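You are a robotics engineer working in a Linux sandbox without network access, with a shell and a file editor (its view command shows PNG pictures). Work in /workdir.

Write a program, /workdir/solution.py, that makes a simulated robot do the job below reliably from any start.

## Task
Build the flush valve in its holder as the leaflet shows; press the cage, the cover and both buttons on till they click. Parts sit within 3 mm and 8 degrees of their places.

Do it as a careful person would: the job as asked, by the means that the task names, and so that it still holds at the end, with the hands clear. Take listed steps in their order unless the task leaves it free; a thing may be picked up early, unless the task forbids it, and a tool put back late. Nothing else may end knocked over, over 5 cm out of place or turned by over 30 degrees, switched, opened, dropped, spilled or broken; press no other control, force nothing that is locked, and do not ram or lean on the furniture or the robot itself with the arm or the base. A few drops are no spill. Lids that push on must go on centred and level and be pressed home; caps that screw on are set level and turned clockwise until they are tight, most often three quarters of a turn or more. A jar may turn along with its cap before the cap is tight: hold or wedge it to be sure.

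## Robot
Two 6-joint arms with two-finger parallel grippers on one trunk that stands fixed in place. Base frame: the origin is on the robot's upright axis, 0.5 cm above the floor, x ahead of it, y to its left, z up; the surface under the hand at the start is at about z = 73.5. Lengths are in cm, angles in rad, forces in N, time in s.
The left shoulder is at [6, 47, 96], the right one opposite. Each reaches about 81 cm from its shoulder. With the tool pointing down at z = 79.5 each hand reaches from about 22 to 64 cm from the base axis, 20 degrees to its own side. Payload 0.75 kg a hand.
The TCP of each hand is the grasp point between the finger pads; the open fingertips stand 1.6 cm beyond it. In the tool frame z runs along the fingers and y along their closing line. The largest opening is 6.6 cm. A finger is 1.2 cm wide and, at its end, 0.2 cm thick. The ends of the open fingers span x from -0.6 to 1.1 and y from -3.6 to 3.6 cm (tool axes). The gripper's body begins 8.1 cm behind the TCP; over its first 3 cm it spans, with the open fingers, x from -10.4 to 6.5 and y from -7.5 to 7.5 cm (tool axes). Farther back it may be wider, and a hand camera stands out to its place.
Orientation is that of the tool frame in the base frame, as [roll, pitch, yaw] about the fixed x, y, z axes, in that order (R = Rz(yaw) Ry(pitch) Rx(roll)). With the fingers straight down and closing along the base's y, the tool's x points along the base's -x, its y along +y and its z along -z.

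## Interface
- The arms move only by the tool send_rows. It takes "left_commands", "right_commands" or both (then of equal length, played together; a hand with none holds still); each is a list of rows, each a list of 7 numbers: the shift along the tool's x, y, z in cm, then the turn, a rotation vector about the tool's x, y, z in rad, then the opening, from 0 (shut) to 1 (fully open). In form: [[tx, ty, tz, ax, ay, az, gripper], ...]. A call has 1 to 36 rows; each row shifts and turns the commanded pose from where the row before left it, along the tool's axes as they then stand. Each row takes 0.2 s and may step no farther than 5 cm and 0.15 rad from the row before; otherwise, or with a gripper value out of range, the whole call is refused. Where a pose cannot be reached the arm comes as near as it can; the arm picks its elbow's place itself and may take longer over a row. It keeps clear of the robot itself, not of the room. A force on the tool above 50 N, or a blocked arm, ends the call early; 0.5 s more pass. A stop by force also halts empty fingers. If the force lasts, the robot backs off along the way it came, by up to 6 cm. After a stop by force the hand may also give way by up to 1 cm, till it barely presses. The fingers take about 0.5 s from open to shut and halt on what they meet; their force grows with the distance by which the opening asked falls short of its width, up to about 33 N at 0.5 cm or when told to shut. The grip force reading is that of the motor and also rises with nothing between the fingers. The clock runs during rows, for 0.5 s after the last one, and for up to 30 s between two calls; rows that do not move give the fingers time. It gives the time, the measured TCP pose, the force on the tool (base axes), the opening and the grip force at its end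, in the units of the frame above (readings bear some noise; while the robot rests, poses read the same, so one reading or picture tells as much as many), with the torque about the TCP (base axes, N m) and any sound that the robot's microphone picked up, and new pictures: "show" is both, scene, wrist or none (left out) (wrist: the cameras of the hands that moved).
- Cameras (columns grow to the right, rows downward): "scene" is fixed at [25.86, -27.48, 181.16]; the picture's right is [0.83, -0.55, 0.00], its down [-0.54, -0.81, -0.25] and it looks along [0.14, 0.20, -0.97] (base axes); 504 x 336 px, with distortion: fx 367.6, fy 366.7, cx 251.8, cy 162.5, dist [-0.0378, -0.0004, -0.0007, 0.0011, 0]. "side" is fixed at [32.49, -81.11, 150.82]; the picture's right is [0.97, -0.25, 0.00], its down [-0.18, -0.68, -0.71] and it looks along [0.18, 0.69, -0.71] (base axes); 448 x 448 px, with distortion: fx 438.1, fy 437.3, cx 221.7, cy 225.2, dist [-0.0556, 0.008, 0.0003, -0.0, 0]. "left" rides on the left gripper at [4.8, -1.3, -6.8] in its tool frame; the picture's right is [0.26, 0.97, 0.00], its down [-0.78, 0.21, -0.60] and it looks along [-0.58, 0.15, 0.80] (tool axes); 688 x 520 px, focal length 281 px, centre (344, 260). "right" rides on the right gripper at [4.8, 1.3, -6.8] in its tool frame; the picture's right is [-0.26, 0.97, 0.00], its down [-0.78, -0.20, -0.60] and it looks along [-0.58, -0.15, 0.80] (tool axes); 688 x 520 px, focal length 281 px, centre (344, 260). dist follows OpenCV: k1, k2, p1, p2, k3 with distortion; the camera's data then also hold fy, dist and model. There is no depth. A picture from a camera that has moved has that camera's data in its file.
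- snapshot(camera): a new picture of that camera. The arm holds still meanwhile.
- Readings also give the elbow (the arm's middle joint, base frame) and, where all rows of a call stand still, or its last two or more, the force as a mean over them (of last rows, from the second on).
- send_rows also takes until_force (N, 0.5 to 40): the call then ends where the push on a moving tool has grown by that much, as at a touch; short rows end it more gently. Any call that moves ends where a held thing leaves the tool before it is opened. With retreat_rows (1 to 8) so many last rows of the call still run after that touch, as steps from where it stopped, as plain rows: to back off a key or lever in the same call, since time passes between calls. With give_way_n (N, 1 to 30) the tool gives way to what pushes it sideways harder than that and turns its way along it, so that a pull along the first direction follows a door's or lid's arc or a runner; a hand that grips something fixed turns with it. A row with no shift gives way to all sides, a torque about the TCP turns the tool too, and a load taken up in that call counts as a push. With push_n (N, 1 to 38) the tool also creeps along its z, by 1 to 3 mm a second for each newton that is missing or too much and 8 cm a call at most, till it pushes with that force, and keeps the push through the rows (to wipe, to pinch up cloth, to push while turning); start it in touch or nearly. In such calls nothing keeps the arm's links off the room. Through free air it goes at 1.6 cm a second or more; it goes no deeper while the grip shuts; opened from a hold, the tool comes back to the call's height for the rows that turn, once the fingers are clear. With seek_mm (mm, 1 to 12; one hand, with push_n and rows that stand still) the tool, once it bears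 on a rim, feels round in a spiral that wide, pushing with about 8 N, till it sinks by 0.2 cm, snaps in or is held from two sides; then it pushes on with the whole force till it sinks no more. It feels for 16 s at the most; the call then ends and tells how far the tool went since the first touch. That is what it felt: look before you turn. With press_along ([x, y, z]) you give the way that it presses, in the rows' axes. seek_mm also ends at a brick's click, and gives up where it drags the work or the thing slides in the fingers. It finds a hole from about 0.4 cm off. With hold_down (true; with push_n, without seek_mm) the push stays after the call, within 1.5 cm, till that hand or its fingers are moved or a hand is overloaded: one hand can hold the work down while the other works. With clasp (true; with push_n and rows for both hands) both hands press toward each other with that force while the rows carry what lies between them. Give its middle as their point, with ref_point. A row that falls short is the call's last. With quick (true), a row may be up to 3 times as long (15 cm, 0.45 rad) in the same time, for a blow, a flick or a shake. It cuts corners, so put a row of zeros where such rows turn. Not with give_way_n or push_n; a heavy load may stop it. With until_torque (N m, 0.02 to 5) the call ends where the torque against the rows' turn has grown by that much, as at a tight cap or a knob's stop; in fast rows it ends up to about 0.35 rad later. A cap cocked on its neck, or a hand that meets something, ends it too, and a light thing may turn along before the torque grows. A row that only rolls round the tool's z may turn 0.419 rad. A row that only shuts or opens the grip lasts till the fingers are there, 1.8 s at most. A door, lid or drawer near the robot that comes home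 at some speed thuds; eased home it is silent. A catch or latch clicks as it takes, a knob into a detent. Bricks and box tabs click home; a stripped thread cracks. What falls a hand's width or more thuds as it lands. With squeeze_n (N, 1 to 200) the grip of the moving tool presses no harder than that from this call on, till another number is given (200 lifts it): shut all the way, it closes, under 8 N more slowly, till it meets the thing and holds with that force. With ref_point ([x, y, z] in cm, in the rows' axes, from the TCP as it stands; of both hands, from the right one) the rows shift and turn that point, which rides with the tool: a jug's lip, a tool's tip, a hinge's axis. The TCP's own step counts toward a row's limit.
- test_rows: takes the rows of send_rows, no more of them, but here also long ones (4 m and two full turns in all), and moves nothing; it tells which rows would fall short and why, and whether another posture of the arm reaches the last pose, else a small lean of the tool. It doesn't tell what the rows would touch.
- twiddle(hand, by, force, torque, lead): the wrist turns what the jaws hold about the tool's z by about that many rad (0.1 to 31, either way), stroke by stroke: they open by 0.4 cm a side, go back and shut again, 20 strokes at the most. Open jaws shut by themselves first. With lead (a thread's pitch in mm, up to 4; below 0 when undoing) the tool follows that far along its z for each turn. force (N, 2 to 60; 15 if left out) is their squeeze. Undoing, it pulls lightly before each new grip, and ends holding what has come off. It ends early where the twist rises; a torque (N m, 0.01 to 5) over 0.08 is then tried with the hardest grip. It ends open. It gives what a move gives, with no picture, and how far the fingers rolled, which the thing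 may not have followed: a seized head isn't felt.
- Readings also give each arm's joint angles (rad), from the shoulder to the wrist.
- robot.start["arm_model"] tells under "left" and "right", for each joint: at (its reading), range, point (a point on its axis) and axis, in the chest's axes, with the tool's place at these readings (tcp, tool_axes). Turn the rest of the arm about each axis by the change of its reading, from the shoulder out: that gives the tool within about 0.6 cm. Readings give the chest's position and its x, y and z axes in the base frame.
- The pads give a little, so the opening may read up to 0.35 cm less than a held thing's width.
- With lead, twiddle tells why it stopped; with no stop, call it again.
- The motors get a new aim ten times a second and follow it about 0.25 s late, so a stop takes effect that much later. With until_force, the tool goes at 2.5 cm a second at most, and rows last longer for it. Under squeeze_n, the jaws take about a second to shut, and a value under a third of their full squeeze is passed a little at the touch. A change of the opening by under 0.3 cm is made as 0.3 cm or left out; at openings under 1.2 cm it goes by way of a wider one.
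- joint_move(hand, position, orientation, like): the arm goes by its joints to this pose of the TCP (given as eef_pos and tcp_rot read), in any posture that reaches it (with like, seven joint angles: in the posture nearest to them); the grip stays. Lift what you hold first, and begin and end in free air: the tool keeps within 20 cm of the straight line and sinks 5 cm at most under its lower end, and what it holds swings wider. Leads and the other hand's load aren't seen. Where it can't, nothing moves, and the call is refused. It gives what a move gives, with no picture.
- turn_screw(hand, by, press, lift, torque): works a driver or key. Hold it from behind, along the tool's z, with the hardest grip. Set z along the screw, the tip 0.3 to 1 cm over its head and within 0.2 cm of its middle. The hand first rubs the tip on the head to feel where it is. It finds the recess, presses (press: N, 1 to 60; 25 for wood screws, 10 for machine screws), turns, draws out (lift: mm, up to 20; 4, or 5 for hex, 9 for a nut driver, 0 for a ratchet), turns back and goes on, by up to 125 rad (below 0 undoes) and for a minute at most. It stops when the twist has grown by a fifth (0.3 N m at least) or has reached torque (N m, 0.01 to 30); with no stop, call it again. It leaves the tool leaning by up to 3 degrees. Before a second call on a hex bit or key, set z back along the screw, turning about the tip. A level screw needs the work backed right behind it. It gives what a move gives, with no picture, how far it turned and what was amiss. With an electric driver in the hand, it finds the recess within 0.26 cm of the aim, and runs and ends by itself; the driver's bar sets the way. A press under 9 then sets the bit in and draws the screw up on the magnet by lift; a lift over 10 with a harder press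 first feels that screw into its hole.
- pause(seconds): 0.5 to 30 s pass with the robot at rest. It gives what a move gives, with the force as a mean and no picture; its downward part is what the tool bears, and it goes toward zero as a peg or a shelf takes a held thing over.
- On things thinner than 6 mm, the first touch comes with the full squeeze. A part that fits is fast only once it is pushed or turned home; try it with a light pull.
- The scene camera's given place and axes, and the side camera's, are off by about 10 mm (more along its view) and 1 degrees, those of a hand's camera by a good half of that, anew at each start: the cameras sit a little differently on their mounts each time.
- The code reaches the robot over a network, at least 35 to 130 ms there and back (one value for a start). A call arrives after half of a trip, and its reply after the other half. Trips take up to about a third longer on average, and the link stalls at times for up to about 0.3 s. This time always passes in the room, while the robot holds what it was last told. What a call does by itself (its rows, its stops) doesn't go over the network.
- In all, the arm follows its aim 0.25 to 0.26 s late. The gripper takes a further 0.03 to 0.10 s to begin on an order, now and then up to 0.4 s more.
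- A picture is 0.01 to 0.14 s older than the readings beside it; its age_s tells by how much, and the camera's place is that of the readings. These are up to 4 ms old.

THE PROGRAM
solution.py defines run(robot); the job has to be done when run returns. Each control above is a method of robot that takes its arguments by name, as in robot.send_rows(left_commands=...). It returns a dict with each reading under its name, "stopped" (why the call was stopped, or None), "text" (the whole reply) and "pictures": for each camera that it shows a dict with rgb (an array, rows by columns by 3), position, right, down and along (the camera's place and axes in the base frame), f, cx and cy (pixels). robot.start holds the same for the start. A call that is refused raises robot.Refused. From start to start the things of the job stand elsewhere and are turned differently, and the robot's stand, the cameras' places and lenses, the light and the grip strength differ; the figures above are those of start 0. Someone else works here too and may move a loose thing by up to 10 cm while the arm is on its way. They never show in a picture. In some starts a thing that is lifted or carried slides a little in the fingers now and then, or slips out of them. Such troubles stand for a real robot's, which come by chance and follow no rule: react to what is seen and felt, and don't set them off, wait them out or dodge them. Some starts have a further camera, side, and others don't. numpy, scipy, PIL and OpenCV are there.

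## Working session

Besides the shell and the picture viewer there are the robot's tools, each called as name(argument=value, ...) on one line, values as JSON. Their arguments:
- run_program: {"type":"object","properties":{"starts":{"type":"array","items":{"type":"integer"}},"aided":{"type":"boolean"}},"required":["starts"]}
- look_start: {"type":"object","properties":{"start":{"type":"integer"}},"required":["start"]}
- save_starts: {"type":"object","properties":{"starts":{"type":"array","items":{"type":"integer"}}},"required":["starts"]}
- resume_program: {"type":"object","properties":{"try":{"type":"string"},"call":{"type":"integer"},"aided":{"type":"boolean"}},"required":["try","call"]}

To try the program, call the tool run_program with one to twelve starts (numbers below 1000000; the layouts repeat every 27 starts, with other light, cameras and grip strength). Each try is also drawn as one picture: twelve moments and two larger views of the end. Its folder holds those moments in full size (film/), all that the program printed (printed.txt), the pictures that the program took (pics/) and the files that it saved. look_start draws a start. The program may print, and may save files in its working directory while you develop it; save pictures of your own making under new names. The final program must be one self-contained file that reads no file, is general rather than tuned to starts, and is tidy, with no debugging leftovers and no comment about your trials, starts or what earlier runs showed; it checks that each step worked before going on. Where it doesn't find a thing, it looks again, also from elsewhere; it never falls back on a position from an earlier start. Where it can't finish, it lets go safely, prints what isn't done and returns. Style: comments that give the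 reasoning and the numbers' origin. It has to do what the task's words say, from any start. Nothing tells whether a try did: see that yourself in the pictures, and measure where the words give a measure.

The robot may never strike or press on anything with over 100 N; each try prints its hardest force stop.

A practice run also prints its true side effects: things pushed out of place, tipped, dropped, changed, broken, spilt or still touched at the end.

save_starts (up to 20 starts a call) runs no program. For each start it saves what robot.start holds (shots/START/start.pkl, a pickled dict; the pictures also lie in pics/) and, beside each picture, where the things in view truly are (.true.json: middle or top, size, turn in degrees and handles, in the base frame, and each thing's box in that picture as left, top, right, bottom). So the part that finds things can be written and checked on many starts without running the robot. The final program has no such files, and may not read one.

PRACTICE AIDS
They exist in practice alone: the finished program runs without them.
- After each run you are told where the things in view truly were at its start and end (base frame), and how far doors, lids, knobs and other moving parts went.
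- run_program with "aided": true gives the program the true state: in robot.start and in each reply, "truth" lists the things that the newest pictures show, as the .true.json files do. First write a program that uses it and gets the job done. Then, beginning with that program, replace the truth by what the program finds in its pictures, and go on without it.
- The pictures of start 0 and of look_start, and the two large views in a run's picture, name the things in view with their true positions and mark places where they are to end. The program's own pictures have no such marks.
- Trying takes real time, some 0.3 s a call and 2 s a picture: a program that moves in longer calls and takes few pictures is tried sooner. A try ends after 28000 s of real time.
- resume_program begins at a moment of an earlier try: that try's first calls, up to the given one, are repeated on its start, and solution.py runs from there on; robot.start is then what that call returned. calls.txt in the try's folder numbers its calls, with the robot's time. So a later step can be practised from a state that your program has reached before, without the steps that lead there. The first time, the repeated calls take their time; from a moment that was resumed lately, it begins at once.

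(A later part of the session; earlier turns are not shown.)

```bash
cd /workdir && cat src/j_job.py dev/debug_tail.py dev/build.py dev/ed.py dev/sv.py dev/u.py dev/refit.py dev/tplan.py
```

```text
from i_arm import *  #DEV


# ---------------------------------------------------------------------------
# The job.
# ---------------------------------------------------------------------------
class Job:
    def __init__(self, robot):
        self.robot, self.world = robot, World()
        self.planner = Planner(self.world)
        self.arms = {side: Arm(robot, self.world, self.planner, side) for side in SHOULDER}
        self.planner.table = [arm.pose[:2, 3] for arm in self.arms.values()]

    def lookout(self, side, waist, reach=32, height=30, tilt=5):
        """Joint angles that hold the camera high over the table; the waist is in degrees toward the middle."""
        azimuth = -np.sign(SHOULDER[side][1, 3]) * waist * DEG
        spot = SHOULDER[side][:3, 3] * (1, 1, 0) + rot_z(azimuth) @ (reach, 0, height)
        return self.world.joints_for(side, frame(spot, leaning(azimuth, tilt * DEG)))

    def park(self, side):
        q = self.lookout(side, 5, reach=24)
        if length(q - self.arms[side].q) > 0.1:
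            self.arms[side].travel(q, 4.5)

    def survey(self):
        """Looks over the table from one place after another until nothing is missing."""
        for waist, reach, tilt in ((48, 40, 10), (15, 36, 10), (65, 36, 0), (35, 50, 20), (30, 28, -5), (0, 48, 15)):
            for side, arm in self.arms.items():
                if self.world.missing:
                    arm.opening = 1.0
                    arm.travel(self.lookout(side, waist, reach, tilt=tilt), 4.5)
                    arm.look(search=True)

    def begin(self):
        for side in SHOULDER:
            sight = Sight(self.world, Picture(self.robot.start["pictures"][side]), side + " camera")
            sight.follow(side)
            sight.review()
            sight.search()
        for side, arm in self.arms.items():
            arm.opening = 0.4
            arm.travel(self.lookout(side, 48, 40, tilt=25), 4.5)
            sight = Sight(self.world, Picture(self.robot.snapshot(camera=side)["pictures"][side]), side + " camera")
            sight.follow(side)
            sight.review()
            sight.search()
        self.survey()
        self.planner.table += [self.world.pose(name)[:2, 3] for name in self.world.things]

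    def place_of(self, part):
        """Where a part belongs, going by where its host has come to sit."""
        world = self.world
        T = world.pose(part.host) @ frame(part.place * world.scale)
        # Round hosts have no direction of their own: the cover takes it from the pipe's top.
        if part.name == "cover":
            ahead = apply(inverse(T) @ world.pose("pipe"), SHAPES["pipe"].height * world.scale * UP)
            T = T @ frame(R=rot_z(np.arctan2(ahead[1], ahead[0])))
        return T

    def nearest_turn(self, part, T):
        """The pose T, turned as near to the part's present pose as leaves it looking the same."""
        yaw = yaw_of(inverse(T) @ self.world.pose(part.name))
        return T @ frame(R=rot_z(yaw - (wrap(yaw, 2 * np.pi / part.folds) if part.folds else 0)))

    def pick(self, part):
        world, planner = self.world, self.planner
        near = None
        for _ in range(5):
            self.survey()
            move = planner.next_move(part, self.place_of(part), 0)
            if move is None:
                raise Setback("no grip reaches it")
            side, grip, end, final = move
            arm, half_width = self.arms[side], part.half_widths[grip]
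            self.park(OTHER[side])
            arm.opening = planner.opening(half_width) / WIDEST
            before = world.pose(part.name)
            arm.move_to(backed_off(before @ planner.grips(part)[grip], 1.2), 4.5)
            if part.name in arm.look(search=True).seen and length(offset(before, world.pose(part.name)) * (1, 1, 1, 5, 5, 5)) < 1.5:
                break
            if part.name not in world.missing: note("moved", offset(before, world.pose(part.name)))
        else:
            raise Setback("it isn't seen")

        def target():
            return world.pose(part.name) @ planner.grips(part)[grip]

        arm.slide(backed_off(target(), 0.45), 1.5)
        arm.settle(backed_off(target(), 0.4), within=0.15)
        arm.slide(target(), 0.6)
        arm.settle(target(), within=0.1)
        arm.look()
        arm.set_gap(0, squeeze_n=10 if part.name == "gasket" else 200)
        note("   gap", arm.gap, "expected", 2 * half_width * world.scale, arm.reply[side + "_gripper_force"])
        if abs(arm.gap - 2 * half_width * world.scale) > 0.6:
            raise Setback("the fingers missed it")
        # Closing has brought it to the middle between the pads, and square to them.
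        held = inverse(arm.pose) @ world.pose(part.name)
        point = apply(held @ planner.grips(part)[grip], PAD)
        across = held[:3, :3] @ planner.grips(part)[grip][:3, 1] if part.boxy else unit((0, 1, 0) - held[1, 2] * held[:3, 2])
        world.put(part.name, frame((0, -point[1], 0)) @ about(point, swing(across, (0, 1, 0))) @ held, np.zeros((6, 6)), side)
        self.doubt_grip(part, 0.12, 3 * DEG)
        arm.slide(raised(arm.pose, 3.5))
        self.check_hold(arm, part)
        return arm, end, final

    def doubt_grip(self, part, shift, angle):
        """A held part may slide between the pads and pivot round their closing line."""
        A = adjoint(inverse(self.world.value[part.name]) @ frame(PAD))
        self.world.loosen(part.name, A @ spread((shift, shift / 3, shift), (angle / 2, angle, angle / 2)) @ A.T)

    def check_hold(self, arm, part):
        before = self.world.value[part.name]
        if part.name not in arm.look().seen:
            raise Setback("it isn't seen in the hand")
        note("   in hand change", offset(before, self.world.value[part.name]) / np.repeat([.1, DEG], 3), arm.gap)

    def let_go(self, arm, part, parent):
        self.world.hand_over(part.name, parent)
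        arm.set_gap(arm.gap + 1.8)
        arm.slide(backed_off(arm.pose), 1.2)

    def set_down(self, arm, part, T):
        world = self.world
        tool = T @ inverse(world.value[part.name])
        arm.move_to(raised(tool, 4), 2.5)
        arm.slide(raised(tool, 0.6))
        arm.settle(raised(tool, 0.5), within=0.15)
        arm.slide(tool, 0.3)
        self.let_go(arm, part, None)
        world.put(part.name, T, resting_spread(part, T, 0.4, 6 * DEG))
        arm.look(search=True)

    def insert(self, arm, part, end):
        world = self.world
        watcher = self.arms[OTHER[arm.side]]
        entries = np.array(part.entries) * world.scale
        top = entries[0] + 2.5
        busy = [raised(end, h) @ inverse(world.value[part.name]) for h in (entries[0], 0, top, top + 4)]
        busy += [backed_off(busy[1])]
        watched = apply(raised(end, entries[0]), part.shape.skin[::3])
        post = self.planner.vantage(watcher.side, end[:3, 3] + UP * (entries[0] * 0.6 + part.grip_point[2] * 0.4), (16, 19, 22, 26), np.array([30, 40, 20, 10]) * DEG, busy, watched)
        if post is not None:
            watcher.opening = 1.0
            watcher.move_to(post, 4.5)
        arm.move_to(busy[2], 2.5)

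        def tool_for(height):
            return self.nearest_turn(part, self.place_of(part)) @ frame(height * UP) @ inverse(world.value[part.name])

        def error():
            return offset(self.nearest_turn(part, self.place_of(part)), world.pose(part.name))

        def look(shift, angle):
            self.doubt_grip(part, shift, angle)
            e0 = error()
            self.check_hold(arm, part)
            e1 = error()
            watcher.look()
            note("   error", *(e / np.repeat([.1, DEG], 3) for e in (e0, e1, error())))

        look(0.1, 2 * DEG)
        for entry in entries:
            foot = world.value[part.name][:3, 3]
            arm.slide(tool_for(entry + 0.8))
            arm.settle(tool_for(entry + 0.6), foot, 0.1)
            for attempt in range(4):
                look(0.02, 0.5 * DEG)
                arm.settle(tool_for(entry + 0.35), foot)
                depth = max(entry - 0.8, -0.1)
                arm.slide(tool_for(depth), 0.25)
                note("   entered", entry, error() / np.repeat([.1, DEG], 3), arm.reply[arm.side + "_force"])
                if error()[2] < depth + 0.35:
                    break
                look(0.1, 2 * DEG)
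                arm.slide(tool_for(entry + 0.9))
            else:
                raise Setback("it doesn't go in")
        arm.slide(tool_for(-0.1), 0.5, until_force=12)
        note("   down", error() / np.repeat([.1, DEG], 3), arm.reply[arm.side + "_force"])
        look(0.1, 2 * DEG)
        if part.clicks:
            for force in (8, 16, 24, 32):
                q = arm.q
                wrench = adjoint(inverse(frame(PAD))).T @ np.r_[arm.pose[2, :3] * -force, 0, 0, 0]
                arm.follow(q + jacobian(q).T @ wrench / STIFFNESS, 0.6)
                note("   press", force, error() / np.repeat([.1, DEG], 3), arm.reply[arm.side + "_force"])
                if "click" in arm.reply["text"]:
                    break
            arm.follow(arm.q, 1.0)
            look(0.1, 2 * DEG)
        self.let_go(arm, part, "holder")
        T = self.nearest_turn(part, self.place_of(part))
        world.put(part.name, inverse(world.pose("holder")) @ T, spread((0.06, 0.06, 0.2), (DEG, DEG, 3 * DEG)), "holder")
        seen = [part.name in a.look().seen for a in (watcher, arm)]
        note("   placed", seen, error() / np.repeat([.1, DEG], 3))

    def fit(self, part):
        for _ in range(4):
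            arm, end, final = self.pick(part)
            if final:
                return self.insert(arm, part, end)
            self.set_down(arm, part, end)

    def build(self):
        self.begin()
        for part in list(PARTS.values())[1:]:
            note("==", part.name)
            self.fit(part)
        for side in SHOULDER:
            self.park(side)


def run(robot):
    Job(robot).build()


# ======================= development only =======================
import pickle, time, traceback, os, sys
np.set_printoptions(precision=2, suppress=True, linewidth=220)
LOG = []
STATE = dict(calls=0, t=0.0, pics=0, truth={})
T0 = time.time()
def note(*a):
    LOG.append(f"{STATE['calls']:4d} " + ' '.join(str(np.round(x, 1)) if isinstance(x, np.ndarray) else f'{x:.2f}' if isinstance(x, (float, np.floating)) else str(x) for x in a))
class Spy:
    def __init__(s, robot): s.robot = robot; s.start = robot.start; s.Refused = robot.Refused
    def __getattr__(s, k):
        def f(**kw):
            STATE['calls'] += 1
            r = getattr(s.robot, k)(**kw)
            STATE['t'] = r.get('time_s', STATE['t'])
            for t in r.get('truth', []): STATE['truth'][t['name']] = t
            extra = {n: v for n, v in r.items() if v and not n.startswith(('left', 'right', 'chest')) and n not in ('text', 'time_s', 'truth', 'pictures', 'taken', 'stops so far')}
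            if extra: note('   !!', extra)
            CALLS.append((STATE['calls'], k, kw, {n: v for n, v in r.items() if n not in ('pictures',)}))
            return r
        return f
CALLS = []
SIGHTS = []
def _snap(w): return {k: (v.copy() if hasattr(v, 'copy') else v) for k, v in w.__dict__.items()}
_review, _search = Sight.review, Sight.search
def review(self, *a, **k):
    before = _snap(self.world)
    out = _review(self, *a, **k)
    n = len(SIGHTS)
    cv2.imwrite(f's{n:03d}.jpg', self.picture.rgb[:, :, ::-1], [cv2.IMWRITE_JPEG_QUALITY, 97, cv2.IMWRITE_JPEG_SAMPLING_FACTOR, cv2.IMWRITE_JPEG_SAMPLING_FACTOR_444])
    after = _snap(self.world); after.pop('cov')
    SIGHTS.append(dict(n=n, call=STATE['calls'], camera=self.camera, f=self.picture.f, centre=self.picture.centre, before=before, after=after, truth=dict(STATE['truth']),
                       pix={k: f._pixels()[0].astype(np.float32) for k, f in self.fits.items() if f.support}, sup={k: (f.support, f.surprise, f.amount) for k, f in self.fits.items() if f.support}))
    note(f'   #{n}', self.camera[0], len(self.seen), ' '.join(f"{k}:{f.support:.2f}/{f.surprise:.1f}" for k, f in self.fits.items() if f.support and f.amount > 30 and (f.merit < .5 or f.surprise > 4 or self.world.parent[k] in SHOULDER)))
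    return out
def search(self):
    m = set(self.world.missing); t = time.time(); _search(self)
    if m: note('   found', [(n, round(float(self.world.trust[n]), 2)) for n in m - self.world.missing], 'missing', len(self.world.missing) if len(self.world.missing) > 3 else self.world.missing, time.time() - t)
Sight.review, Sight.search = review, search
_run = run
def run(robot):
    try:
        _run(Spy(robot))
    except Exception:
        note(traceback.format_exc()); print(traceback.format_exc()[-600:])
    note('sim', STATE['t'], 'real', time.time() - T0, 'pictures', len(SIGHTS))
    print(LOG[-1])
    open('log.txt', 'w').write('\n'.join(LOG) + '\n')
    pickle.dump((SIGHTS, CALLS), open('log.pkl', 'wb'))
import glob,sys,re
final='final' in sys.argv
out=[]
for f in sorted(glob.glob('/workdir/src/*.py')):
    L=[l for l in open(f).read().split('\n') if not (l.endswith('#DEV') and (final or l.startswith('from ')))]
    out.append('\n'.join(L).strip('\n'))
s='\n\n\n'.join(out)+'\n'
if not final: s+=open('/workdir/dev/debug_tail.py').read()
for a in sys.argv[1:]:
    if a.endswith('.py'): s+=open(a).read()
open('/workdir/solution.py','w').write(s);compile(s,'solution.py','exec');print(len(s.split('\n')),'lines')
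import glob
def rep(mod,*pairs):
    f=glob.glob(f'/workdir/src/{mod}*.py')[0] if '/' not in mod else mod
    s=open(f).read()
    for a,b in zip(pairs[::2],pairs[1::2]):
        assert s.count(a)==1,(s.count(a),a)
        s=s.replace(a,b)
    open(f,'w').write(s)
def between(mod,a,b,new):
    f=glob.glob(f'/workdir/src/{mod}*.py')[0];s=open(f).read()
    assert s.count(a)==1,(s.count(a),a)
    i=s.index(a);j=s.index(b,i+len(a)) if b else len(s)
    open(f,'w').write(s[:i]+new+s[j:])
# show sights of a run: sv.py RUN n1 n2 ... [-w whole picture] [name to zoom on]
from u import *
a=sys.argv[1:];d=sorted(glob.glob(f'/workdir/runs/*{a[0]}*'))[-1]
S,C=pickle.load(open(d+'/log.pkl','rb'));ims=[]
names=[x for x in a[1:] if x[0].isalpha()];size=[int(x[2:]) for x in a if x.startswith('-s')] or [380]
for n in [int(x) for x in a[1:] if x.isdigit()]:
    s=S[n];rgb=cv2.imread(f'{d}/s{n:03d}.jpg')[:,:,::-1].copy()
    Ps=[] if '-n' in a else list(s['pix'].values());box=[v for k,v in s['pix'].items() if any(k.startswith(x) for x in names)]
    if box: im=overlay(rgb,Ps,size[0],25,box)
    else: im=overlay(rgb,Ps,500,0,[np.array([[0,0],[688,520]])])[61:439]
    ims.append(label(im,f"{n} {s['camera'][0]}"))
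mont(ims,min(len(ims),1540//ims[0].shape[1]))
import sys; sys.path[:0]=['/workdir/dev','/workdir/src']
import json,os,time,glob,pickle
from mont import *
from h_plan import *
np.set_printoptions(precision=2,suppress=True,linewidth=170)
NAMES={'tank gasket':'gasket','valve seat':'seat','valve seal':'seal','lift tube':'tube','green float':'green float','blue float':'blue float','overflow pipe':'pipe','overflow funnel':'funnel','valve cage':'cage','top cover':'cover','big button':'big button','small button':'small button'}
def tool(r,h): return frame(r[h+'_eef_pos'],Rotation.from_euler('xyz',r[h+'_tcp_rot']).as_matrix())
def feed(w,r):
    for h in SHOULDER: w.read_arm(h,joints_for(inverse(SHOULDER[h])@tool(r,h)),r[h+'_finger_gap'])
def fresh(r):
    w=World();feed(w,r)
    for h in SHOULDER: w.put(h+' camera',inverse(tool(r,h))@Picture(r['pictures'][h]).given,spread((.35,.35,.7),.4*DEG),h)
    return w
def truths(s):
    tr={}
    for f in glob.glob(f'/workdir/shots/{s}/pics/*.true.json'):
        j=json.load(open(f))
        for t in (j if isinstance(j,list) else j['things']): tr[NAMES.get(t['name'],t['name'])]=t
    return tr
def overlay(rgb,Ps,S=400,pad=15,box=None):
    P=np.concatenate(Ps if box is None else box); lo=P.min(0)-pad;hi=P.max(0)+pad;c=(lo+hi)/2;k=S/(hi-lo).max()
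    A=np.array([[k,0,S/2-k*c[0]],[0,k,S/2-k*c[1]]])
    im=cv2.warpAffine((255*(rgb/255)**0.7).astype(np.uint8),A,(S,S),flags=cv2.INTER_CUBIC)
    for P,col in zip(Ps,[(255,255,0),(0,255,255),(255,0,255),(0,255,0),(255,128,0)]*9):
        for p in P@A[:,:2].T+A[:,2]: cv2.circle(im,tuple((p*16).astype(int)),12,col,-1,cv2.LINE_AA,4)
    return im
def picture_of(d,s): return Picture(dict(rgb=cv2.imread(f"{d}/s{s['n']:03d}.jpg")[:,:,::-1],f=s['f'],cx=s['centre'][0],cy=s['centre'][1],position=(0,0,0),right=(1,0,0),down=(0,1,0),along=(0,0,1)))
# refit.py NAME RUN... : fits the decimal literals in a shape's source text (equal texts are tied)
from u import *
import ast,re,e_parts,copy
name=sys.argv[1];runs=[a for a in sys.argv[2:] if a[0].isdigit()]
src=open('/workdir/src/e_parts.py').read()
node=[n for n in ast.parse(src).body if isinstance(n,ast.Assign) and getattr(n.targets[0],'id','')=='SHAPES'][0].value
text=[ast.get_source_segment(src,v) for k,v in zip(node.keys,node.values) if k.value==name][0]
pat=r'(?<![=\d])\d+\.\d+';keys=list(dict.fromkeys(re.findall(pat,text)));x0=np.array([float(k) for k in keys]);x=x0.copy()
def fill(x,f=repr): return re.sub(pat,lambda m:f(float(x[keys.index(m[0])])),text)
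def make(x): return eval('('+fill(x)+')',vars(e_parts))
V=[]
for run in runs:
  for d in sorted(glob.glob(f'/workdir/runs/{run}*')):
    S,C=pickle.load(open(d+'/log.pkl','rb'))
    for s in S:
        if name in s['sup'] and s['sup'][name][0]>.45 and s['sup'][name][2]>60:
            w=World();w.__dict__.update(s['before']);w.__dict__.update(s['after'])
            if length(w.seen_from(s['camera'],name)[0][:3,3])<27: V.append((d,s,w))
V=[V[i] for i in np.unique(np.linspace(0,len(V)-1,70).astype(int))];W=[]
for d,s,w in V:
    si=Sight(w,picture_of(d,s),s['camera']);T=w.seen_from(s['camera'],name)[0]
    W.append(dict(pic=si.picture,T=T,T0=T,others=si.solids((name,)),up=w.pose(s['camera'])[2,:3],s=w.scale,tag=f"{d[14:]} {s['n']}",held=w.parent[name] in SHOULDER))
for span in (4,3,3,2.5,2,2,2):
    sh=make(x);var=[]
    for k in range(len(x)):
        for e in(1e-7,-1e-7):
            v=make(x+e*np.eye(len(x))[k])
            if len(v.creases)==len(sh.creases) and len(v.walls)==len(sh.walls): break
        var.append((v,e))
    H=np.eye(len(x))/.02**2;g=H@(x0-x);back=[];res=[]
    for v in W:
        so=(sh,v['T'],v['s']);v['e']=e=Edges(v['pic'],so,[so]+v['others'],v['up']);way,w=e.match(v['pic'],e.pixel,span);res+=list(np.abs(way[w>.5]))
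        w=w*e.weight/((span/3)**2+way**2)*.3;J=np.einsum('ij,ijk->ik',e.normal,pixel_motion(v['pic'],v['T'],e.local*v['s']));eye=inverse(v['T'])[:3,3]/v['s']
        P=np.array([np.sum(J[:,:3]*(u.edges(eye)[0][e.index]-e.local)*v['s']/eps,1) for u,eps in var]).T
        Q=np.linalg.inv(spread(.03,.5*DEG));A=np.linalg.inv(J.T@(J*w[:,None])+Q);B=J.T@(P*w[:,None]);b=J.T@(w*way)+Q@offset(v['T'],v['T0'])
        H+=P.T@(P*w[:,None])-B.T@A@B;g+=P.T@(w*way)-B.T@A@b;back.append((A,B,b))
    dx=np.linalg.solve(H,g);x+=dx
    for v,(A,B,b) in zip(W,back): v['T']=v['T']@nudge(A@(b-B@dx))
    print(round(np.median(res),3),end=' ')
print(name,len(W),' '.join(f'{k}>{a:.2f}' for k,a in zip(keys,x) if abs(a-float(k))>.012))
if '-w' in sys.argv:
    s=open('/workdir/src/e_parts.py').read();open('/workdir/src/e_parts.py','w').write(s.replace(text,fill(x,lambda a:f'{a:.2f}')))
W.sort(key=lambda v:length(v['T'][:3,3])-9*v['held']);W=W[:24:3]
mont([label(overlay(v['pic'].rgb,[v['e'].pixel],380,12),v['tag']) for v in W],4,f'/tmp/f_{name[:4]}.png')
from u import *
import h_plan
out=[];h_plan.note=lambda *a: out.append(f"{a[2][0]}{a[4]}({a[8]:.1f}+{a[9]:.1f})")
for s in map(int,sys.argv[1:]):
    r=pickle.load(open(f'shots/{s}/start.pkl','rb'));tr=truths(s)
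    f=f'/tmp/w{s}.pkl'
    if not os.path.exists(f):
        w=fresh(r)
        for h in SHOULDER:
            si=Sight(w,Picture(r['pictures'][h]),h+' camera');si.follow(h)
            for n in w.things: si.follow(n)
            si.search()
        pickle.dump(w,open(f,'wb'))
    w=pickle.load(open(f,'rb'))
    for n in PARTS:
        if n=='holder':
            if n in w.missing: w.put(n,frame((46,2,0),rot_z(-np.pi/2)),np.eye(6))
        elif n=='cage':
            R=w.pose(n)[:3,:3] if n not in w.missing else rot_z(s*2.)@PARTS[n].rests[1]
            w.put(n,PARTS[n].resting(R,np.array(tr[n]['centre']),w.scale),np.eye(6))
        else: w.put(n,PARTS[n].resting(rot_z(tr[n]['yaw']*DEG),np.array(tr[n]['centre']),w.scale),np.eye(6))
    pl=Planner(w);pl.table=[w.pose(n)[:2,3] for n in list(PARTS)+list(SHOULDER)];t=time.time();out.clear()
    for n,p in list(PARTS.items())[1:]:
        goal=w.pose(p.host)@frame(p.place*w.scale);out.append(n[:5])
        for k in range(4):
            m=pl.next_move(p,goal,0)
            if m is None: out.append('NONE');break
            if m[3]: break
            w.put(n,m[2],np.eye(6))
        w.put(n,inverse(w.pose('holder'))@goal,np.eye(6),'holder')
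    print(s,'?'*('holder' in w.missing)+'c'*('cage' in w.missing),round(time.time()-t),' '.join(out))
```

View /workdir/pics/leaflet.png

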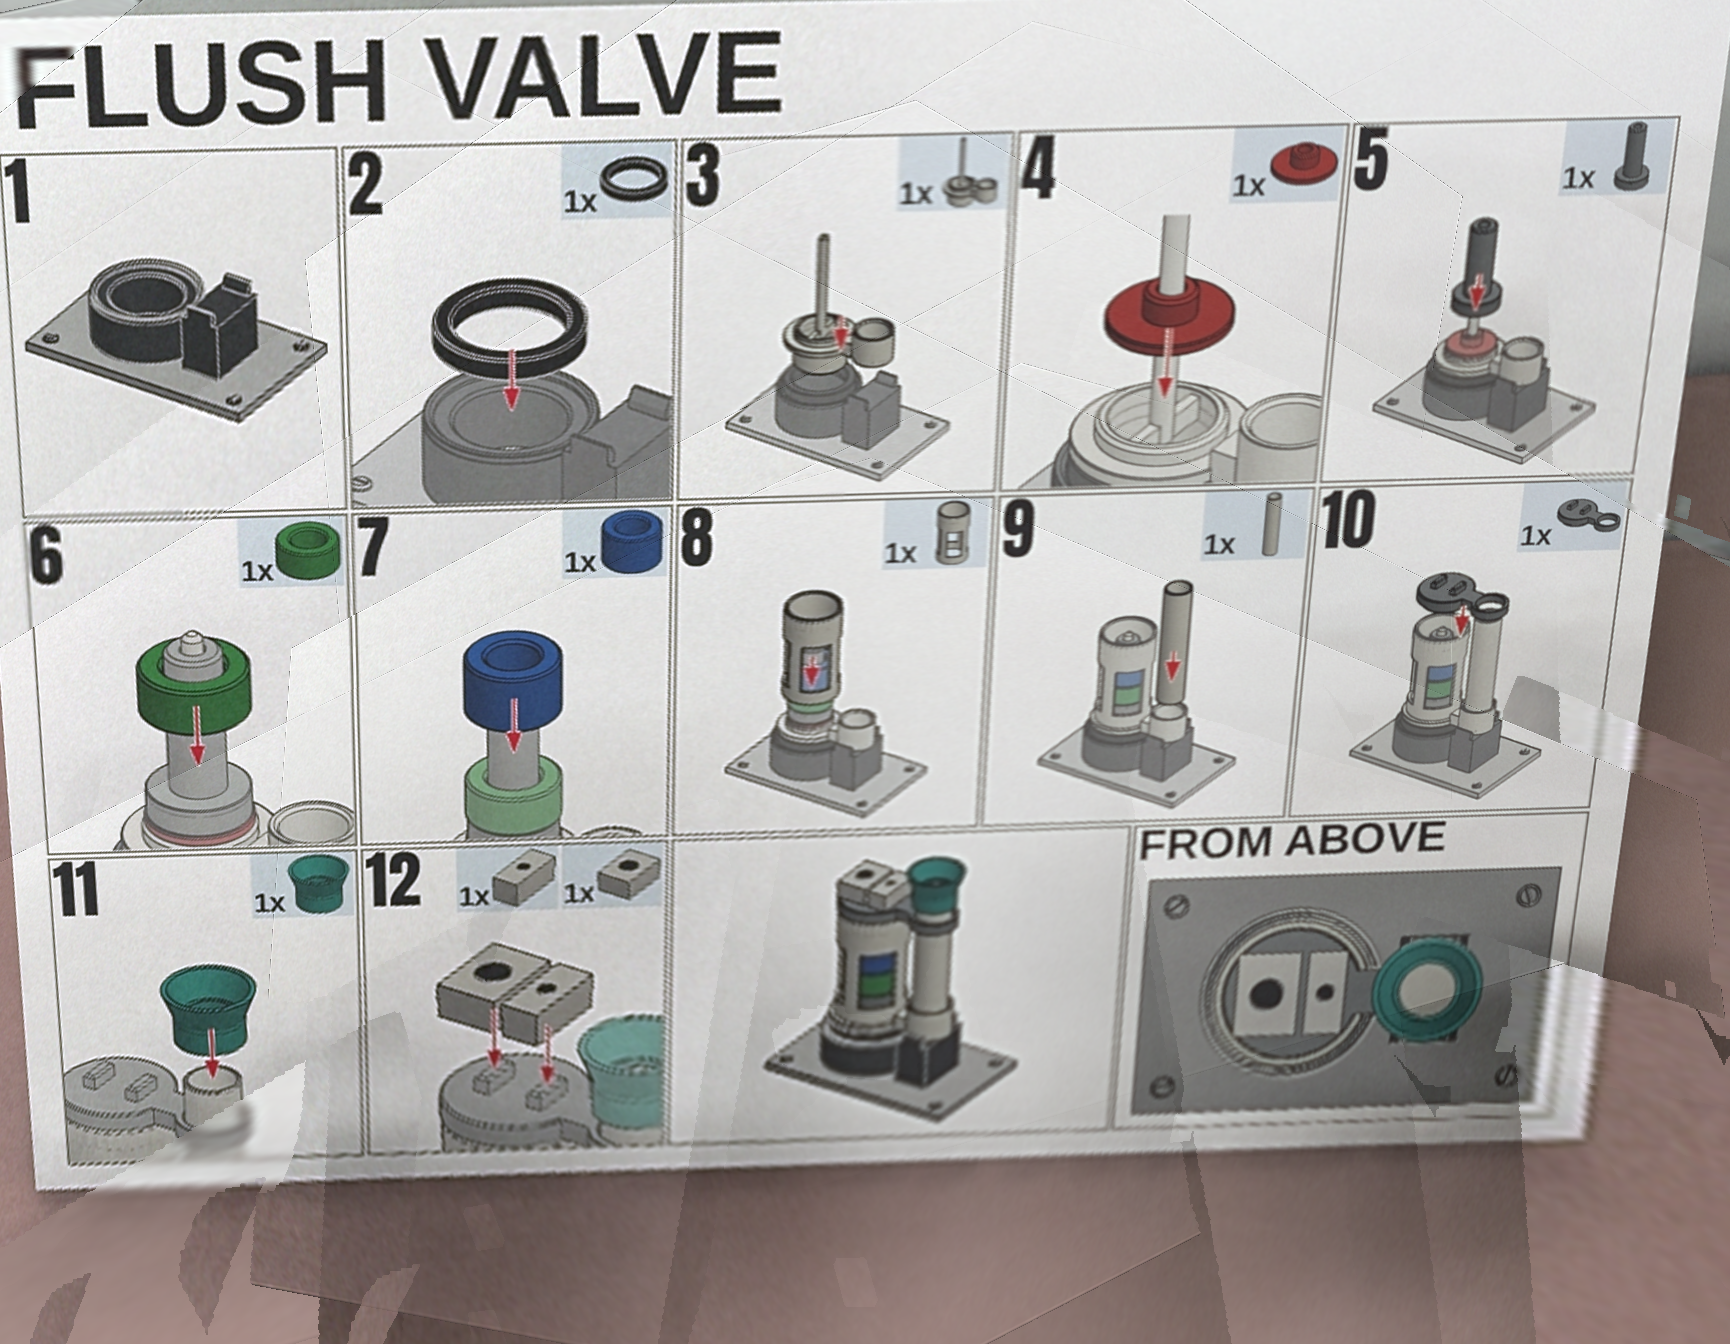

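```bash
cd /workdir && ls runs runs/008_start10 | head -40; grep -n "== seal" -A 45 runs/008_start10/log.txt | cut -c1-200
```

```text
runs:
002_start9
003_start9
004_start10
005_start10
005_start2
006_start10
007_start10
008_start10

runs/008_start10:
calls.txt
film
film.png
log.pkl
log.txt
pics
printed.txt
s000.jpg
s001.jpg
s002.jpg
s003.jpg
s004.jpg
s005.jpg
s006.jpg
s007.jpg
s008.jpg
s009.jpg
s010.jpg
s011.jpg
s012.jpg
s013.jpg
s014.jpg
s015.jpg
s016.jpg
s017.jpg
s018.jpg
s019.jpg
s020.jpg
s021.jpg
73:  92 == seal
74-  92 plan seal left tilt 25 stops 0 costs 0.00 2.42
75-  95    #30 l 1 
76- 104    settle 7 [ 0.4  1.5 -0.1] [-0.  -0.5  0.2]
77- 113    settle 7 [1.1 1.1 0.4] [-0.1 -0.4  0.3]
78- 114    #31 l 1 
79- 115    gap 1.78 expected 1.82 23.30
80- 117    #32 l 1 seal:0.78/0.5
81- 117    in hand change [ 0.2  0.3  0.2  0.5 -0.4  0. ] 1.78
82- 120    #33 l 10 seal:0.75/0.4
83- 120    in hand change [ 0.   0.  -0.   0.2  0.3 -0. ] 1.78
84- 121    #34 r 11 seal:0.81/0.3
85- 121    error [ -0.4   1.4 112.4  -0.1   0.1   0. ] [ -0.1   1.1 112.4   0.3   0.3  -0. ] [ -0.2   1.2 112.5   0.4   0.3  -0. ]
86- 124    settle 2 [-0.5  0.2  1.1] [ 0.1 -0.2 -0. ]
87- 125    #35 l 10 seal:0.74/0.4
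88- 125    in hand change [-0.  -0.   0.  -0.1 -0.  -0. ] 1.78
89- 126    #36 r 11 seal:0.73/1.3
90- 126    error [ 0.3  0.5 92.2 -0.   0.2  0. ] [ 0.1  0.2 92.  -0.2  0.2  0. ] [ 0.   0.2 91.9 -0.1  0.1  0. ]
91- 126    settle 0 [-0.2 -0.  -1. ] [-0.  -0.1  0. ]
92- 127    entered 8.73 [ 1.6  0.8 82.8  0.1 -0.5  0. ] [1.4, -0.4, 5.9]
93- 128    down [ 2.4  0.9  5.   0.4 -0.5  0. ] [1.2, -0.9, 7.2]
94- 129    #37 l 8 gasket:0.54/3.2 seal:0.61/0.9 cover:0.36/0.6
95- 129    in hand change [-0.5 -0.4  0.5 -0.4  0.4 -0. ] 1.76
96- 130    #38 r 11 seal:0.60/1.1
97- 130    error [ 2.4  0.9  5.   0.4 -0.5  0. ] [ 1.4  0.8  5.3  0.2 -0.2  0. ] [ 1.3  0.7  5.5  0.1 -0.3  0. ]
98- 133    #39 r 11 seal:0.54/3.9
99- 134    #40 l 9 
100- 134    placed [True, True] [ 1.   0.5  4.1  2.6 -0.4  0. ]
101- 134 == tube
102- 134 plan tube left tilt 25 stops 0 costs 0.00 2.01
103- 137    #41 l 1 
104- 140    settle 2 [ 0.4 -0.3  1.6] [ 0.2 -0.4 -0.2]
105- 142    settle 1 [-0.1 -0.1 -0.4] [ 0.2 -0.2 -0. ]
106- 143    #42 l 1 
107- 144    gap 2.11 expected 2.23 23.10
108- 146    #43 l 1 tube:0.69/0.5
109- 146    in hand change [-0.2  0.2  0.2  0.1  0.1 -0. ] 2.11
110- 149    #44 l 10 tube:0.62/0.4
111- 149    in hand change [-0.  -0.2  0.1 -0.1 -0.3  0. ] 2.11
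112- 150    #45 r 12 tube:0.82/0.8
113- 150    error [ -0.6   1.3 101.6  -0.3  -0.   -0. ] [ -1.    0.4 101.5  -0.3  -0.3  -0. ] [ -1.    0.4 101.7  -0.4  -0.2  -0. ]
114- 154    settle 3 [ 0.1 -0.7  1.2] [-0.2 -0.5 -0. ]
115- 155    #46 l 11 tube:0.60/0.4
116- 155    in hand change [-0.1  0.   0.   0.1  0.1 -0. ] 2.11
117- 156    #47 r 12 tube:0.81/1.2
118- 156    error [-0.7  0.1 79.2 -0.4  0.4  0. ] [-0.9  0.1 79.  -0.2  0.4  0. ] [-0.8  0.1 78.9 -0.1  0.4  0. ]
```

```bash
cd /workdir && grep -n "== cage" -A 130 runs/008_start10/log.txt | grep -v "#[0-9]\|in hand" | cut -c1-170; cat runs/008_start10/printed.txt | tail -5
```

```text
185: 236 == cage
186- 236 plan cage right tilt -65 stops 0 costs 0.10 2.79
188- 246    settle 6 [-0.3 -0.8 -1.2] [0.  0.1 0.1]
189- 255    settle 7 [ 0.7 -1.  -1.3] [ 0.2 -0.1  0. ]
191- 257    gap 5.16 expected 5.29 22.60
197- 263    error [ -3.5  -1.5 100.8  -0.5   0.5  -0.4] [ -4.2  -0.6 100.3  -0.2   0.5  -0.4] [ -4.2  -0.6 100.1  -0.5   0.6  -0.1]
198- 265    settle 1 [-0.2 -0.8 -0.7] [-0.  -0.1 -0.2]
202- 267    error [-0.2 -0.8 76.  -0.2  0.1 -0.1] [-0.6 -0.9 76.  -0.   0.1 -0.4] [-0.4 -0.8 76.5 -0.2  0.1 -0.3]
203- 275    settle 7 [0.1 1.2 1.8] [-0.1  0.1 -0. ]
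204- 276    entered 6.93 [-1.6  0.9 63.6  0.2  0.4 -0. ] [1.1, 0.3, 1.1]
205- 278    settle 1 [-0.7 -0.1 -0.9] [ 0.2  0.1 -0.1]
209- 280    error [-0.7 -0.  16.2 -0.  -0.1 -0.2] [-0.8  0.  15.8 -0.1 -0.  -0.2] [-0.5  0.1 16.2  0.1 -0.1 -0.1]
210- 282    settle 2 [ 0.1 -0.4 -0.4] [-0.2 -0.   0.3]
211- 283    entered 0.93 [-0.1  1.   1.4  0.3  0.2 -0.2] [0.8, -0.1, 1.4]
212- 284    down [-0.4  0.4  1.1  0.2  0.3  0. ] [-3.2, -3.4, 4.9]
216- 286    error [-0.4  0.4  1.1  0.2  0.3  0. ] [-0.5  0.2  0.8  0.3  0.4 -0.2] [-0.4  0.2  1.   0.4  0.2 -0.1]
217- 287    !! {'heard': 'snap'}
218- 287    press 8 [-0.5  0.7  0.   0.4  0.  -0.3] [-1.6, -2.5, 7.0]
219- 288    press 16 [-0.3  0.9 -0.1  0.4 -0.2 -0.4] [-2.1, -1.3, 15.4]
220- 289    press 24 [-0.1  1.  -0.1  0.4 -0.3 -0.4] [-0.2, 0.6, 22.6]
221- 290    press 32 [ 0.   1.3 -0.2  0.4 -0.4 -0.7] [1.3, 1.6, 31.7]
225- 293    error [ 0.5  1.2 -0.2  0.6 -0.5 -0.6] [-0.3  0.6 -0.2  0.3  0.1 -0.7] [-0.1  0.6  0.1  0.5 -0.1 -0.6]
228- 297    placed [True, True] [ 0.1  0.1 -1.  -0.7 -0.5  0.1]
229- 297 == pipe
230- 297 plan pipe right tilt 30 stops 0 costs 0.00 0.30
232- 302    settle 1 [ 1.1 -0.8 -0.7] [ 0.2 -0.   0.3]
233- 307    settle 4 [0.8 0.  0.8] [ 0.2 -0.2  0.1]
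235- 309    gap 2.57 expected 2.65 23.20
241- 315    error [ 0.6 -3.7 46.7 -0.1 -0.1 -0. ] [ 0.6 -3.8 46.5 -0.1 -0.1 -0. ] [ 0.6 -4.5 47.3 -0.2 -0.  -0. ]
242- 317    settle 1 [ 0.5 -0.5  1.1] [ 0.4  0.  -0.1]
246- 319    error [-0.4  0.5 26.1  0.   0.4 -0. ] [-0.2  0.2 26.2 -0.2  0.3  0. ] [-0.2  0.2 26.5 -0.2  0.4  0. ]
247- 320    settle 1 [-0.   0.1  1.3] [ 0.  -0.  -0.1]
248- 321    entered 2.12 [ 0.6  1.5 18.4  0.2 -0.3  0. ] [0.3, -1.2, 6.5]
252- 323    error [ 0.6  1.5 18.4  0.2 -0.3  0. ] [ 0.3 -0.7 17.5 -1.2 -0.2 -0. ] [ 0.3  0.1 17.3 -0.8 -0.2 -0. ]
256- 326    error [-4.4  1.3 23.9 -0.4  1.   0. ] [-4.3  1.4 24.  -0.3  1.   0. ] [-4.3  1.3 24.4 -0.2  1.   0. ]
257- 334    settle 7 [ 1.3 -2.  -0.8] [0.1 0.2 0.2]
258- 335    entered 2.12 [ 1.  -0.1 18.3  0.3  0.3 -0. ] [-0.1, 0.2, 4.7]
262- 337    error [ 1.  -0.1 18.3  0.3  0.3 -0. ] [ 0.7 -0.6 17.7  0.   0.6 -0. ] [ 0.7  0.3 17.6  0.7  0.6 -0. ]
266- 340    error [-3.7 -0.9 22.1 -0.7  0.7  0. ] [-3.2 -0.3 22.1 -0.3  0.7  0. ] [-3.2 -0.2 22.6 -0.2  0.7  0. ]
267- 348    settle 7 [-0.2  1.1  2.3] [ 0.  -0.3 -0.2]
268- 349    entered 2.12 [ 0.8  0.1 18.3  0.1 -0.1  0. ] [-3.1, -3.6, 4.1]
272- 351    error [ 0.8  0.1 18.3  0.1 -0.1  0. ] [ 0.5  0.2 18.4  0.7 -0.1  0. ] [ 0.5  1.5 17.9  1.4 -0.1  0. ]
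276- 354    error [-4.   2.2 29.1 -0.4  0.5  0. ] [-4.   2.9 29.   0.3  0.5 -0. ] [-3.9  3.1 29.4  0.5  0.5 -0. ]
277- 357    settle 3 [0.1 0.1 0.7] [ 0.2  0.1 -0.4]
278- 358    entered 2.12 [ 2.3  2.  18.3  0.7 -0.2  0. ] [2.7, 0.4, 8.9]
282- 360    error [ 2.3  2.  18.3  0.7 -0.2  0. ] [ 1.6 -0.4 18.  -0.9  0.   0. ] [ 1.6  0.4 17.7 -0.6  0.   0. ]
283- 361 Traceback (most recent call last):
284-  File "solution.py", line 1586, in run
285-    _run(Spy(robot))
286-    ~~~~^^^^^^^^^^^^
287-  File "solution.py", line 1541, in run
288-    Job(robot).build()
289-    ~~~~~~~~~~~~~~~~^^
290-  File "solution.py", line 1535, in build
291-    self.fit(part)
292-    ~~~~~~~~^^^^^^
293-  File "solution.py", line 1528, in fit
294-    return self.insert(arm, part, end)
295-           ~~~~~~~~~~~^^^^^^^^^^^^^^^^
296-  File "solution.py", line 1504, in insert
297-    raise Setback("it doesn't go in")
298-<run_path>.Setback: it doesn't go in
299-
300- 361 sim 429.90 real 607.65 pictures 110
  File "solution.py", line 1504, in insert
    raise Setback("it doesn't go in")
<run_path>.Setback: it doesn't go in

 361 sim 429.90 real 607.65 pictures 110
```

View /workdir/runs/008_start10/film.png

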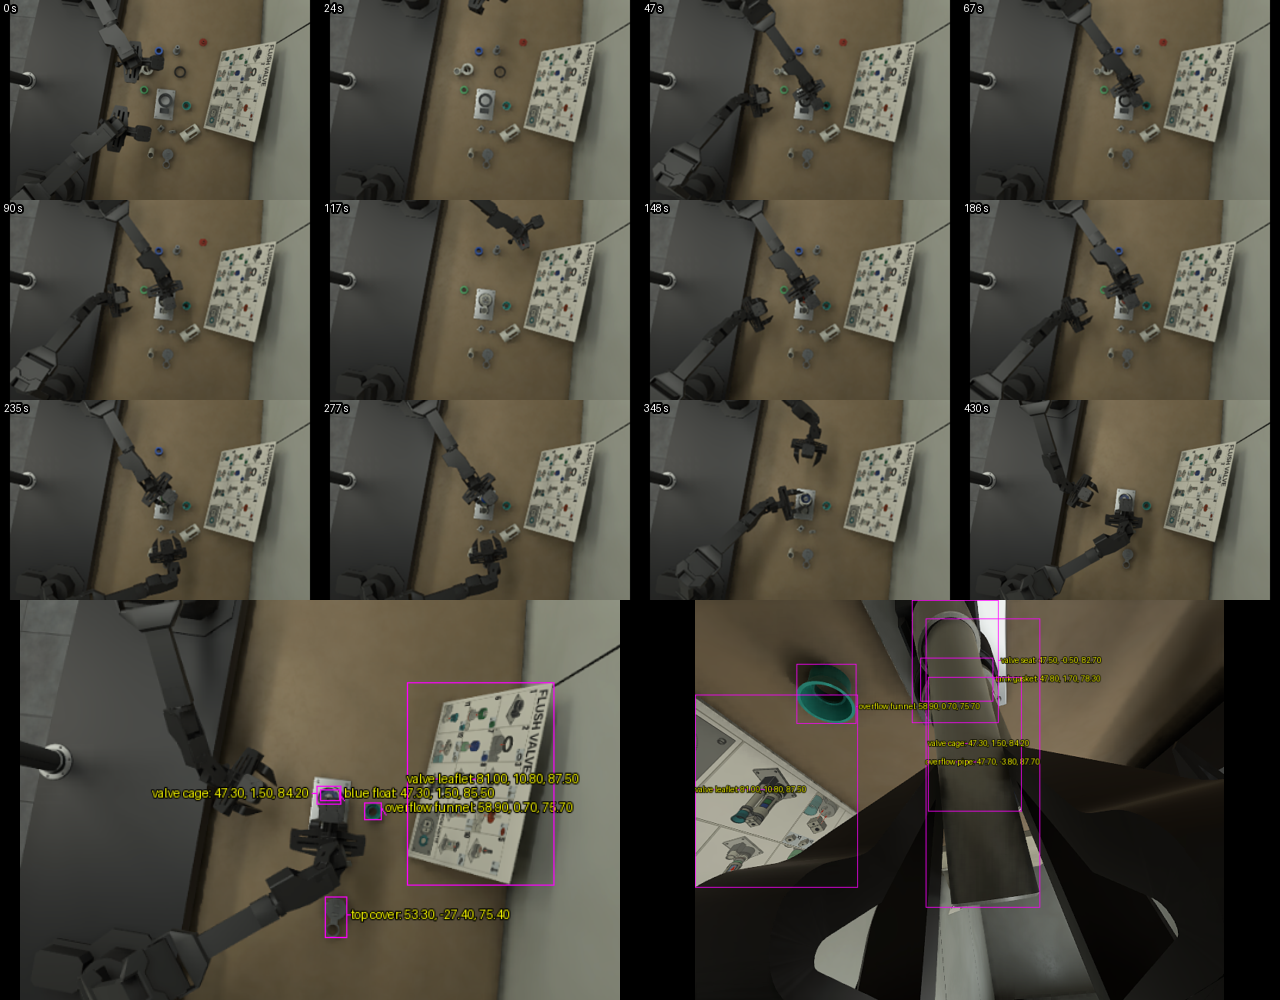

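```bash
cd /workdir && cat > /tmp/t1.py <<'E'
from u import *
S,C=pickle.load(open('runs/008_start10/log.pkl','rb'))
for n in (2,len(S)-1):
    print(n,S[n]['after']['value']['scale'],S[n]['after']['value']['robot'][2,3])
    for k,t in S[n]['truth'].items(): print('  ',{a:b for a,b in t.items() if a not in('box','boxes')})
E
PYTHONPATH=dev python3 /tmp/t1.py; python3 dev/sv.py 008 97 101 105 109 pipe -n -s380
```

```text
Traceback (most recent call last):
  File "/tmp/t1.py", line 1, in <module>
    from u import *
  File "/workdir/dev/u.py", line 3, in <module>
    from mont import *
  File "/workdir/dev/mont.py", line 1, in <module>
    import pickle,sys,cv2,numpy as np
ModuleNotFoundError: No module named 'cv2'
```

View /tmp/a.png

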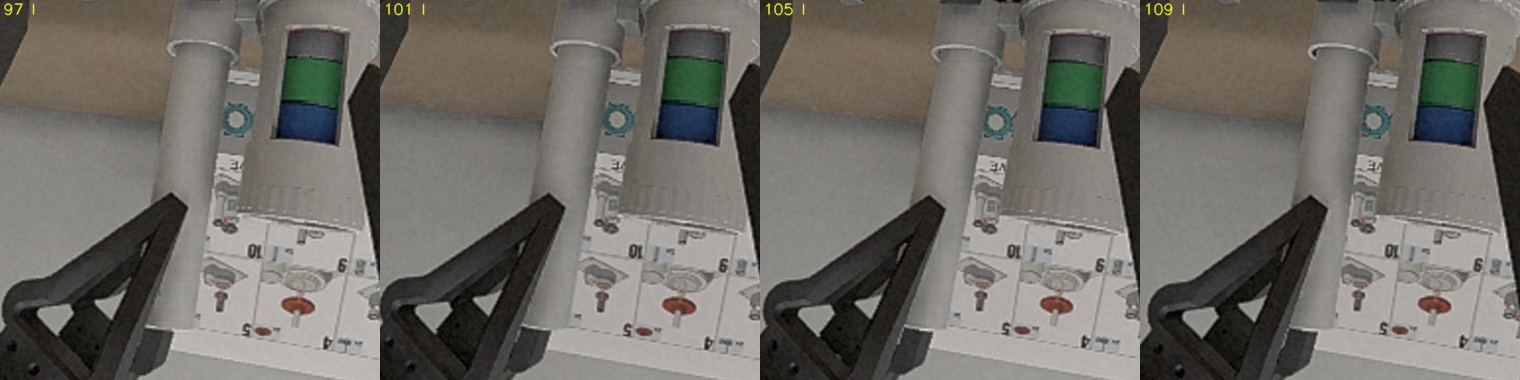

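```bash
cd /workdir && cat > dev/py <<'E'
#!/bin/bash
cd /workdir; PYTHONPATH=/workdir/dev:/workdir/src:$PYTHONPATH exec python3 "$@"
E
chmod +x dev/py; dev/py /tmp/t1.py
```

```text
2 [1.03] -74.26280455295382
   {'name': 'tank gasket', 'centre': [53.1, 17.9, 74.8], 'size': [6.0, 6.0, 1.0], 'yaw': -178.0, 'tilt': 0, 'foot_top_z': [74.3, 75.3]}
   {'name': 'valve seat', 'centre': [34.2, 15.4, 80.3], 'size': [10.0, 6.0, 12.1], 'yaw': -152.0, 'tilt': 0, 'foot_top_z': [74.3, 86.3]}
   {'name': 'valve seal', 'centre': [63.0, 36.0, 74.9], 'size': [4.1, 4.1, 1.3], 'yaw': -24.0, 'tilt': 0, 'foot_top_z': [74.1, 75.6]}
   {'name': 'lift tube', 'centre': [49.6, 28.6, 78.1], 'size': [3.9, 3.9, 7.6], 'yaw': 56.0, 'tilt': 0, 'foot_top_z': [74.3, 81.8]}
   {'name': 'green float', 'centre': [36.1, 5.4, 75.3], 'size': [4.1, 4.1, 2.0], 'yaw': 43.0, 'tilt': 0, 'foot_top_z': [74.3, 76.3]}
   {'name': 'blue float', 'centre': [40.4, 26.9, 75.7], 'size': [4.1, 4.1, 2.9], 'yaw': 168.0, 'tilt': 0, 'foot_top_z': [74.3, 77.1]}
   {'name': 'overflow pipe', 'centre': [45.0, -24.7, 80.5], 'size': [2.6, 2.6, 12.5], 'yaw': -119.0, 'tilt': 0, 'foot_top_z': [74.3, 86.7]}
   {'name': 'overflow funnel', 'centre': [58.9, 0.7, 75.7], 'size': [4.1, 4.1, 2.9], 'yaw': -168.0, 'tilt': 0, 'foot_top_z': [74.3, 77.1]}
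   {'name': 'valve cage', 'centre': [62.6, -12.7, 76.9], 'size': [5.3, 5.3, 9.4], 'yaw': 158.0, 'tilt': 90, 'foot_top_z': [74.3, 79.6]}
   {'name': 'top cover', 'centre': [53.3, -27.4, 75.4], 'size': [9.8, 5.5, 2.4], 'yaw': -90.0, 'tilt': 0, 'foot_top_z': [74.3, 76.6]}
   {'name': 'big button', 'centre': [47.8, -12.9, 75.0], 'size': [2.5, 3.5, 1.4], 'yaw': -34.0, 'tilt': 0, 'foot_top_z': [74.3, 75.7]}
   {'name': 'small button', 'centre': [53.9, -13.7, 75.0], 'size': [1.5, 3.5, 1.4], 'yaw': -74.0, 'tilt': 0, 'foot_top_z': [74.3, 75.7]}
109 [1.03] -74.15208427140708
   {'name': 'tank gasket', 'centre': [47.8, 1.7, 78.3], 'size': [6.0, 6.0, 1.0], 'yaw': 107.0, 'tilt': 0, 'foot_top_z': [77.7, 78.8]}
   {'name': 'valve seat', 'centre': [47.9, -0.3, 82.5], 'size': [10.0, 6.0, 12.1], 'yaw': -86.0, 'tilt': 0, 'foot_top_z': [76.5, 88.6]}
   {'name': 'valve seal', 'centre': [47.8, 1.7, 80.8], 'size': [4.1, 4.1, 1.3], 'yaw': -105.0, 'tilt': 0, 'foot_top_z': [80.1, 81.6]}
   {'name': 'lift tube', 'centre': [47.8, 1.7, 84.4], 'size': [3.9, 3.9, 7.6], 'yaw': -29.0, 'tilt': 0, 'foot_top_z': [80.6, 88.2]}
   {'name': 'green float', 'centre': [47.8, 1.7, 82.9], 'size': [4.1, 4.1, 2.0], 'yaw': 13.0, 'tilt': 0, 'foot_top_z': [81.9, 83.9]}
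   {'name': 'blue float', 'centre': [47.8, 1.7, 85.3], 'size': [4.1, 4.1, 2.9], 'yaw': 94.0, 'tilt': 0, 'foot_top_z': [83.9, 86.8]}
   {'name': 'overflow pipe', 'centre': [48.1, -3.5, 87.4], 'size': [2.6, 2.6, 12.5], 'yaw': -104.0, 'tilt': 1, 'foot_top_z': [81.2, 93.7]}
   {'name': 'overflow funnel', 'centre': [58.9, 0.7, 75.7], 'size': [4.1, 4.1, 2.9], 'yaw': -168.0, 'tilt': 0, 'foot_top_z': [74.3, 77.1]}
   {'name': 'valve cage', 'centre': [47.8, 1.7, 84.0], 'size': [5.3, 5.3, 9.4], 'yaw': -131.0, 'tilt': 0, 'foot_top_z': [79.3, 88.7]}
   {'name': 'top cover', 'centre': [53.3, -27.4, 75.4], 'size': [9.8, 5.5, 2.4], 'yaw': -90.0, 'tilt': 0, 'foot_top_z': [74.3, 76.6]}
   {'name': 'big button', 'centre': [47.8, -12.9, 75.0], 'size': [2.5, 3.5, 1.4], 'yaw': -34.0, 'tilt': 0, 'foot_top_z': [74.3, 75.7]}
   {'name': 'small button', 'centre': [53.9, -13.7, 75.0], 'size': [1.5, 3.5, 1.4], 'yaw': -74.0, 'tilt': 0, 'foot_top_z': [74.3, 75.7]}
   {'name': 'valve leaflet', 'centre': [81.0, 10.8, 87.5], 'size': [41.9, 19.2, 26.5], 'yaw': -96.0, 'tilt': 0, 'foot_top_z': [74.3, 100.7]}
```

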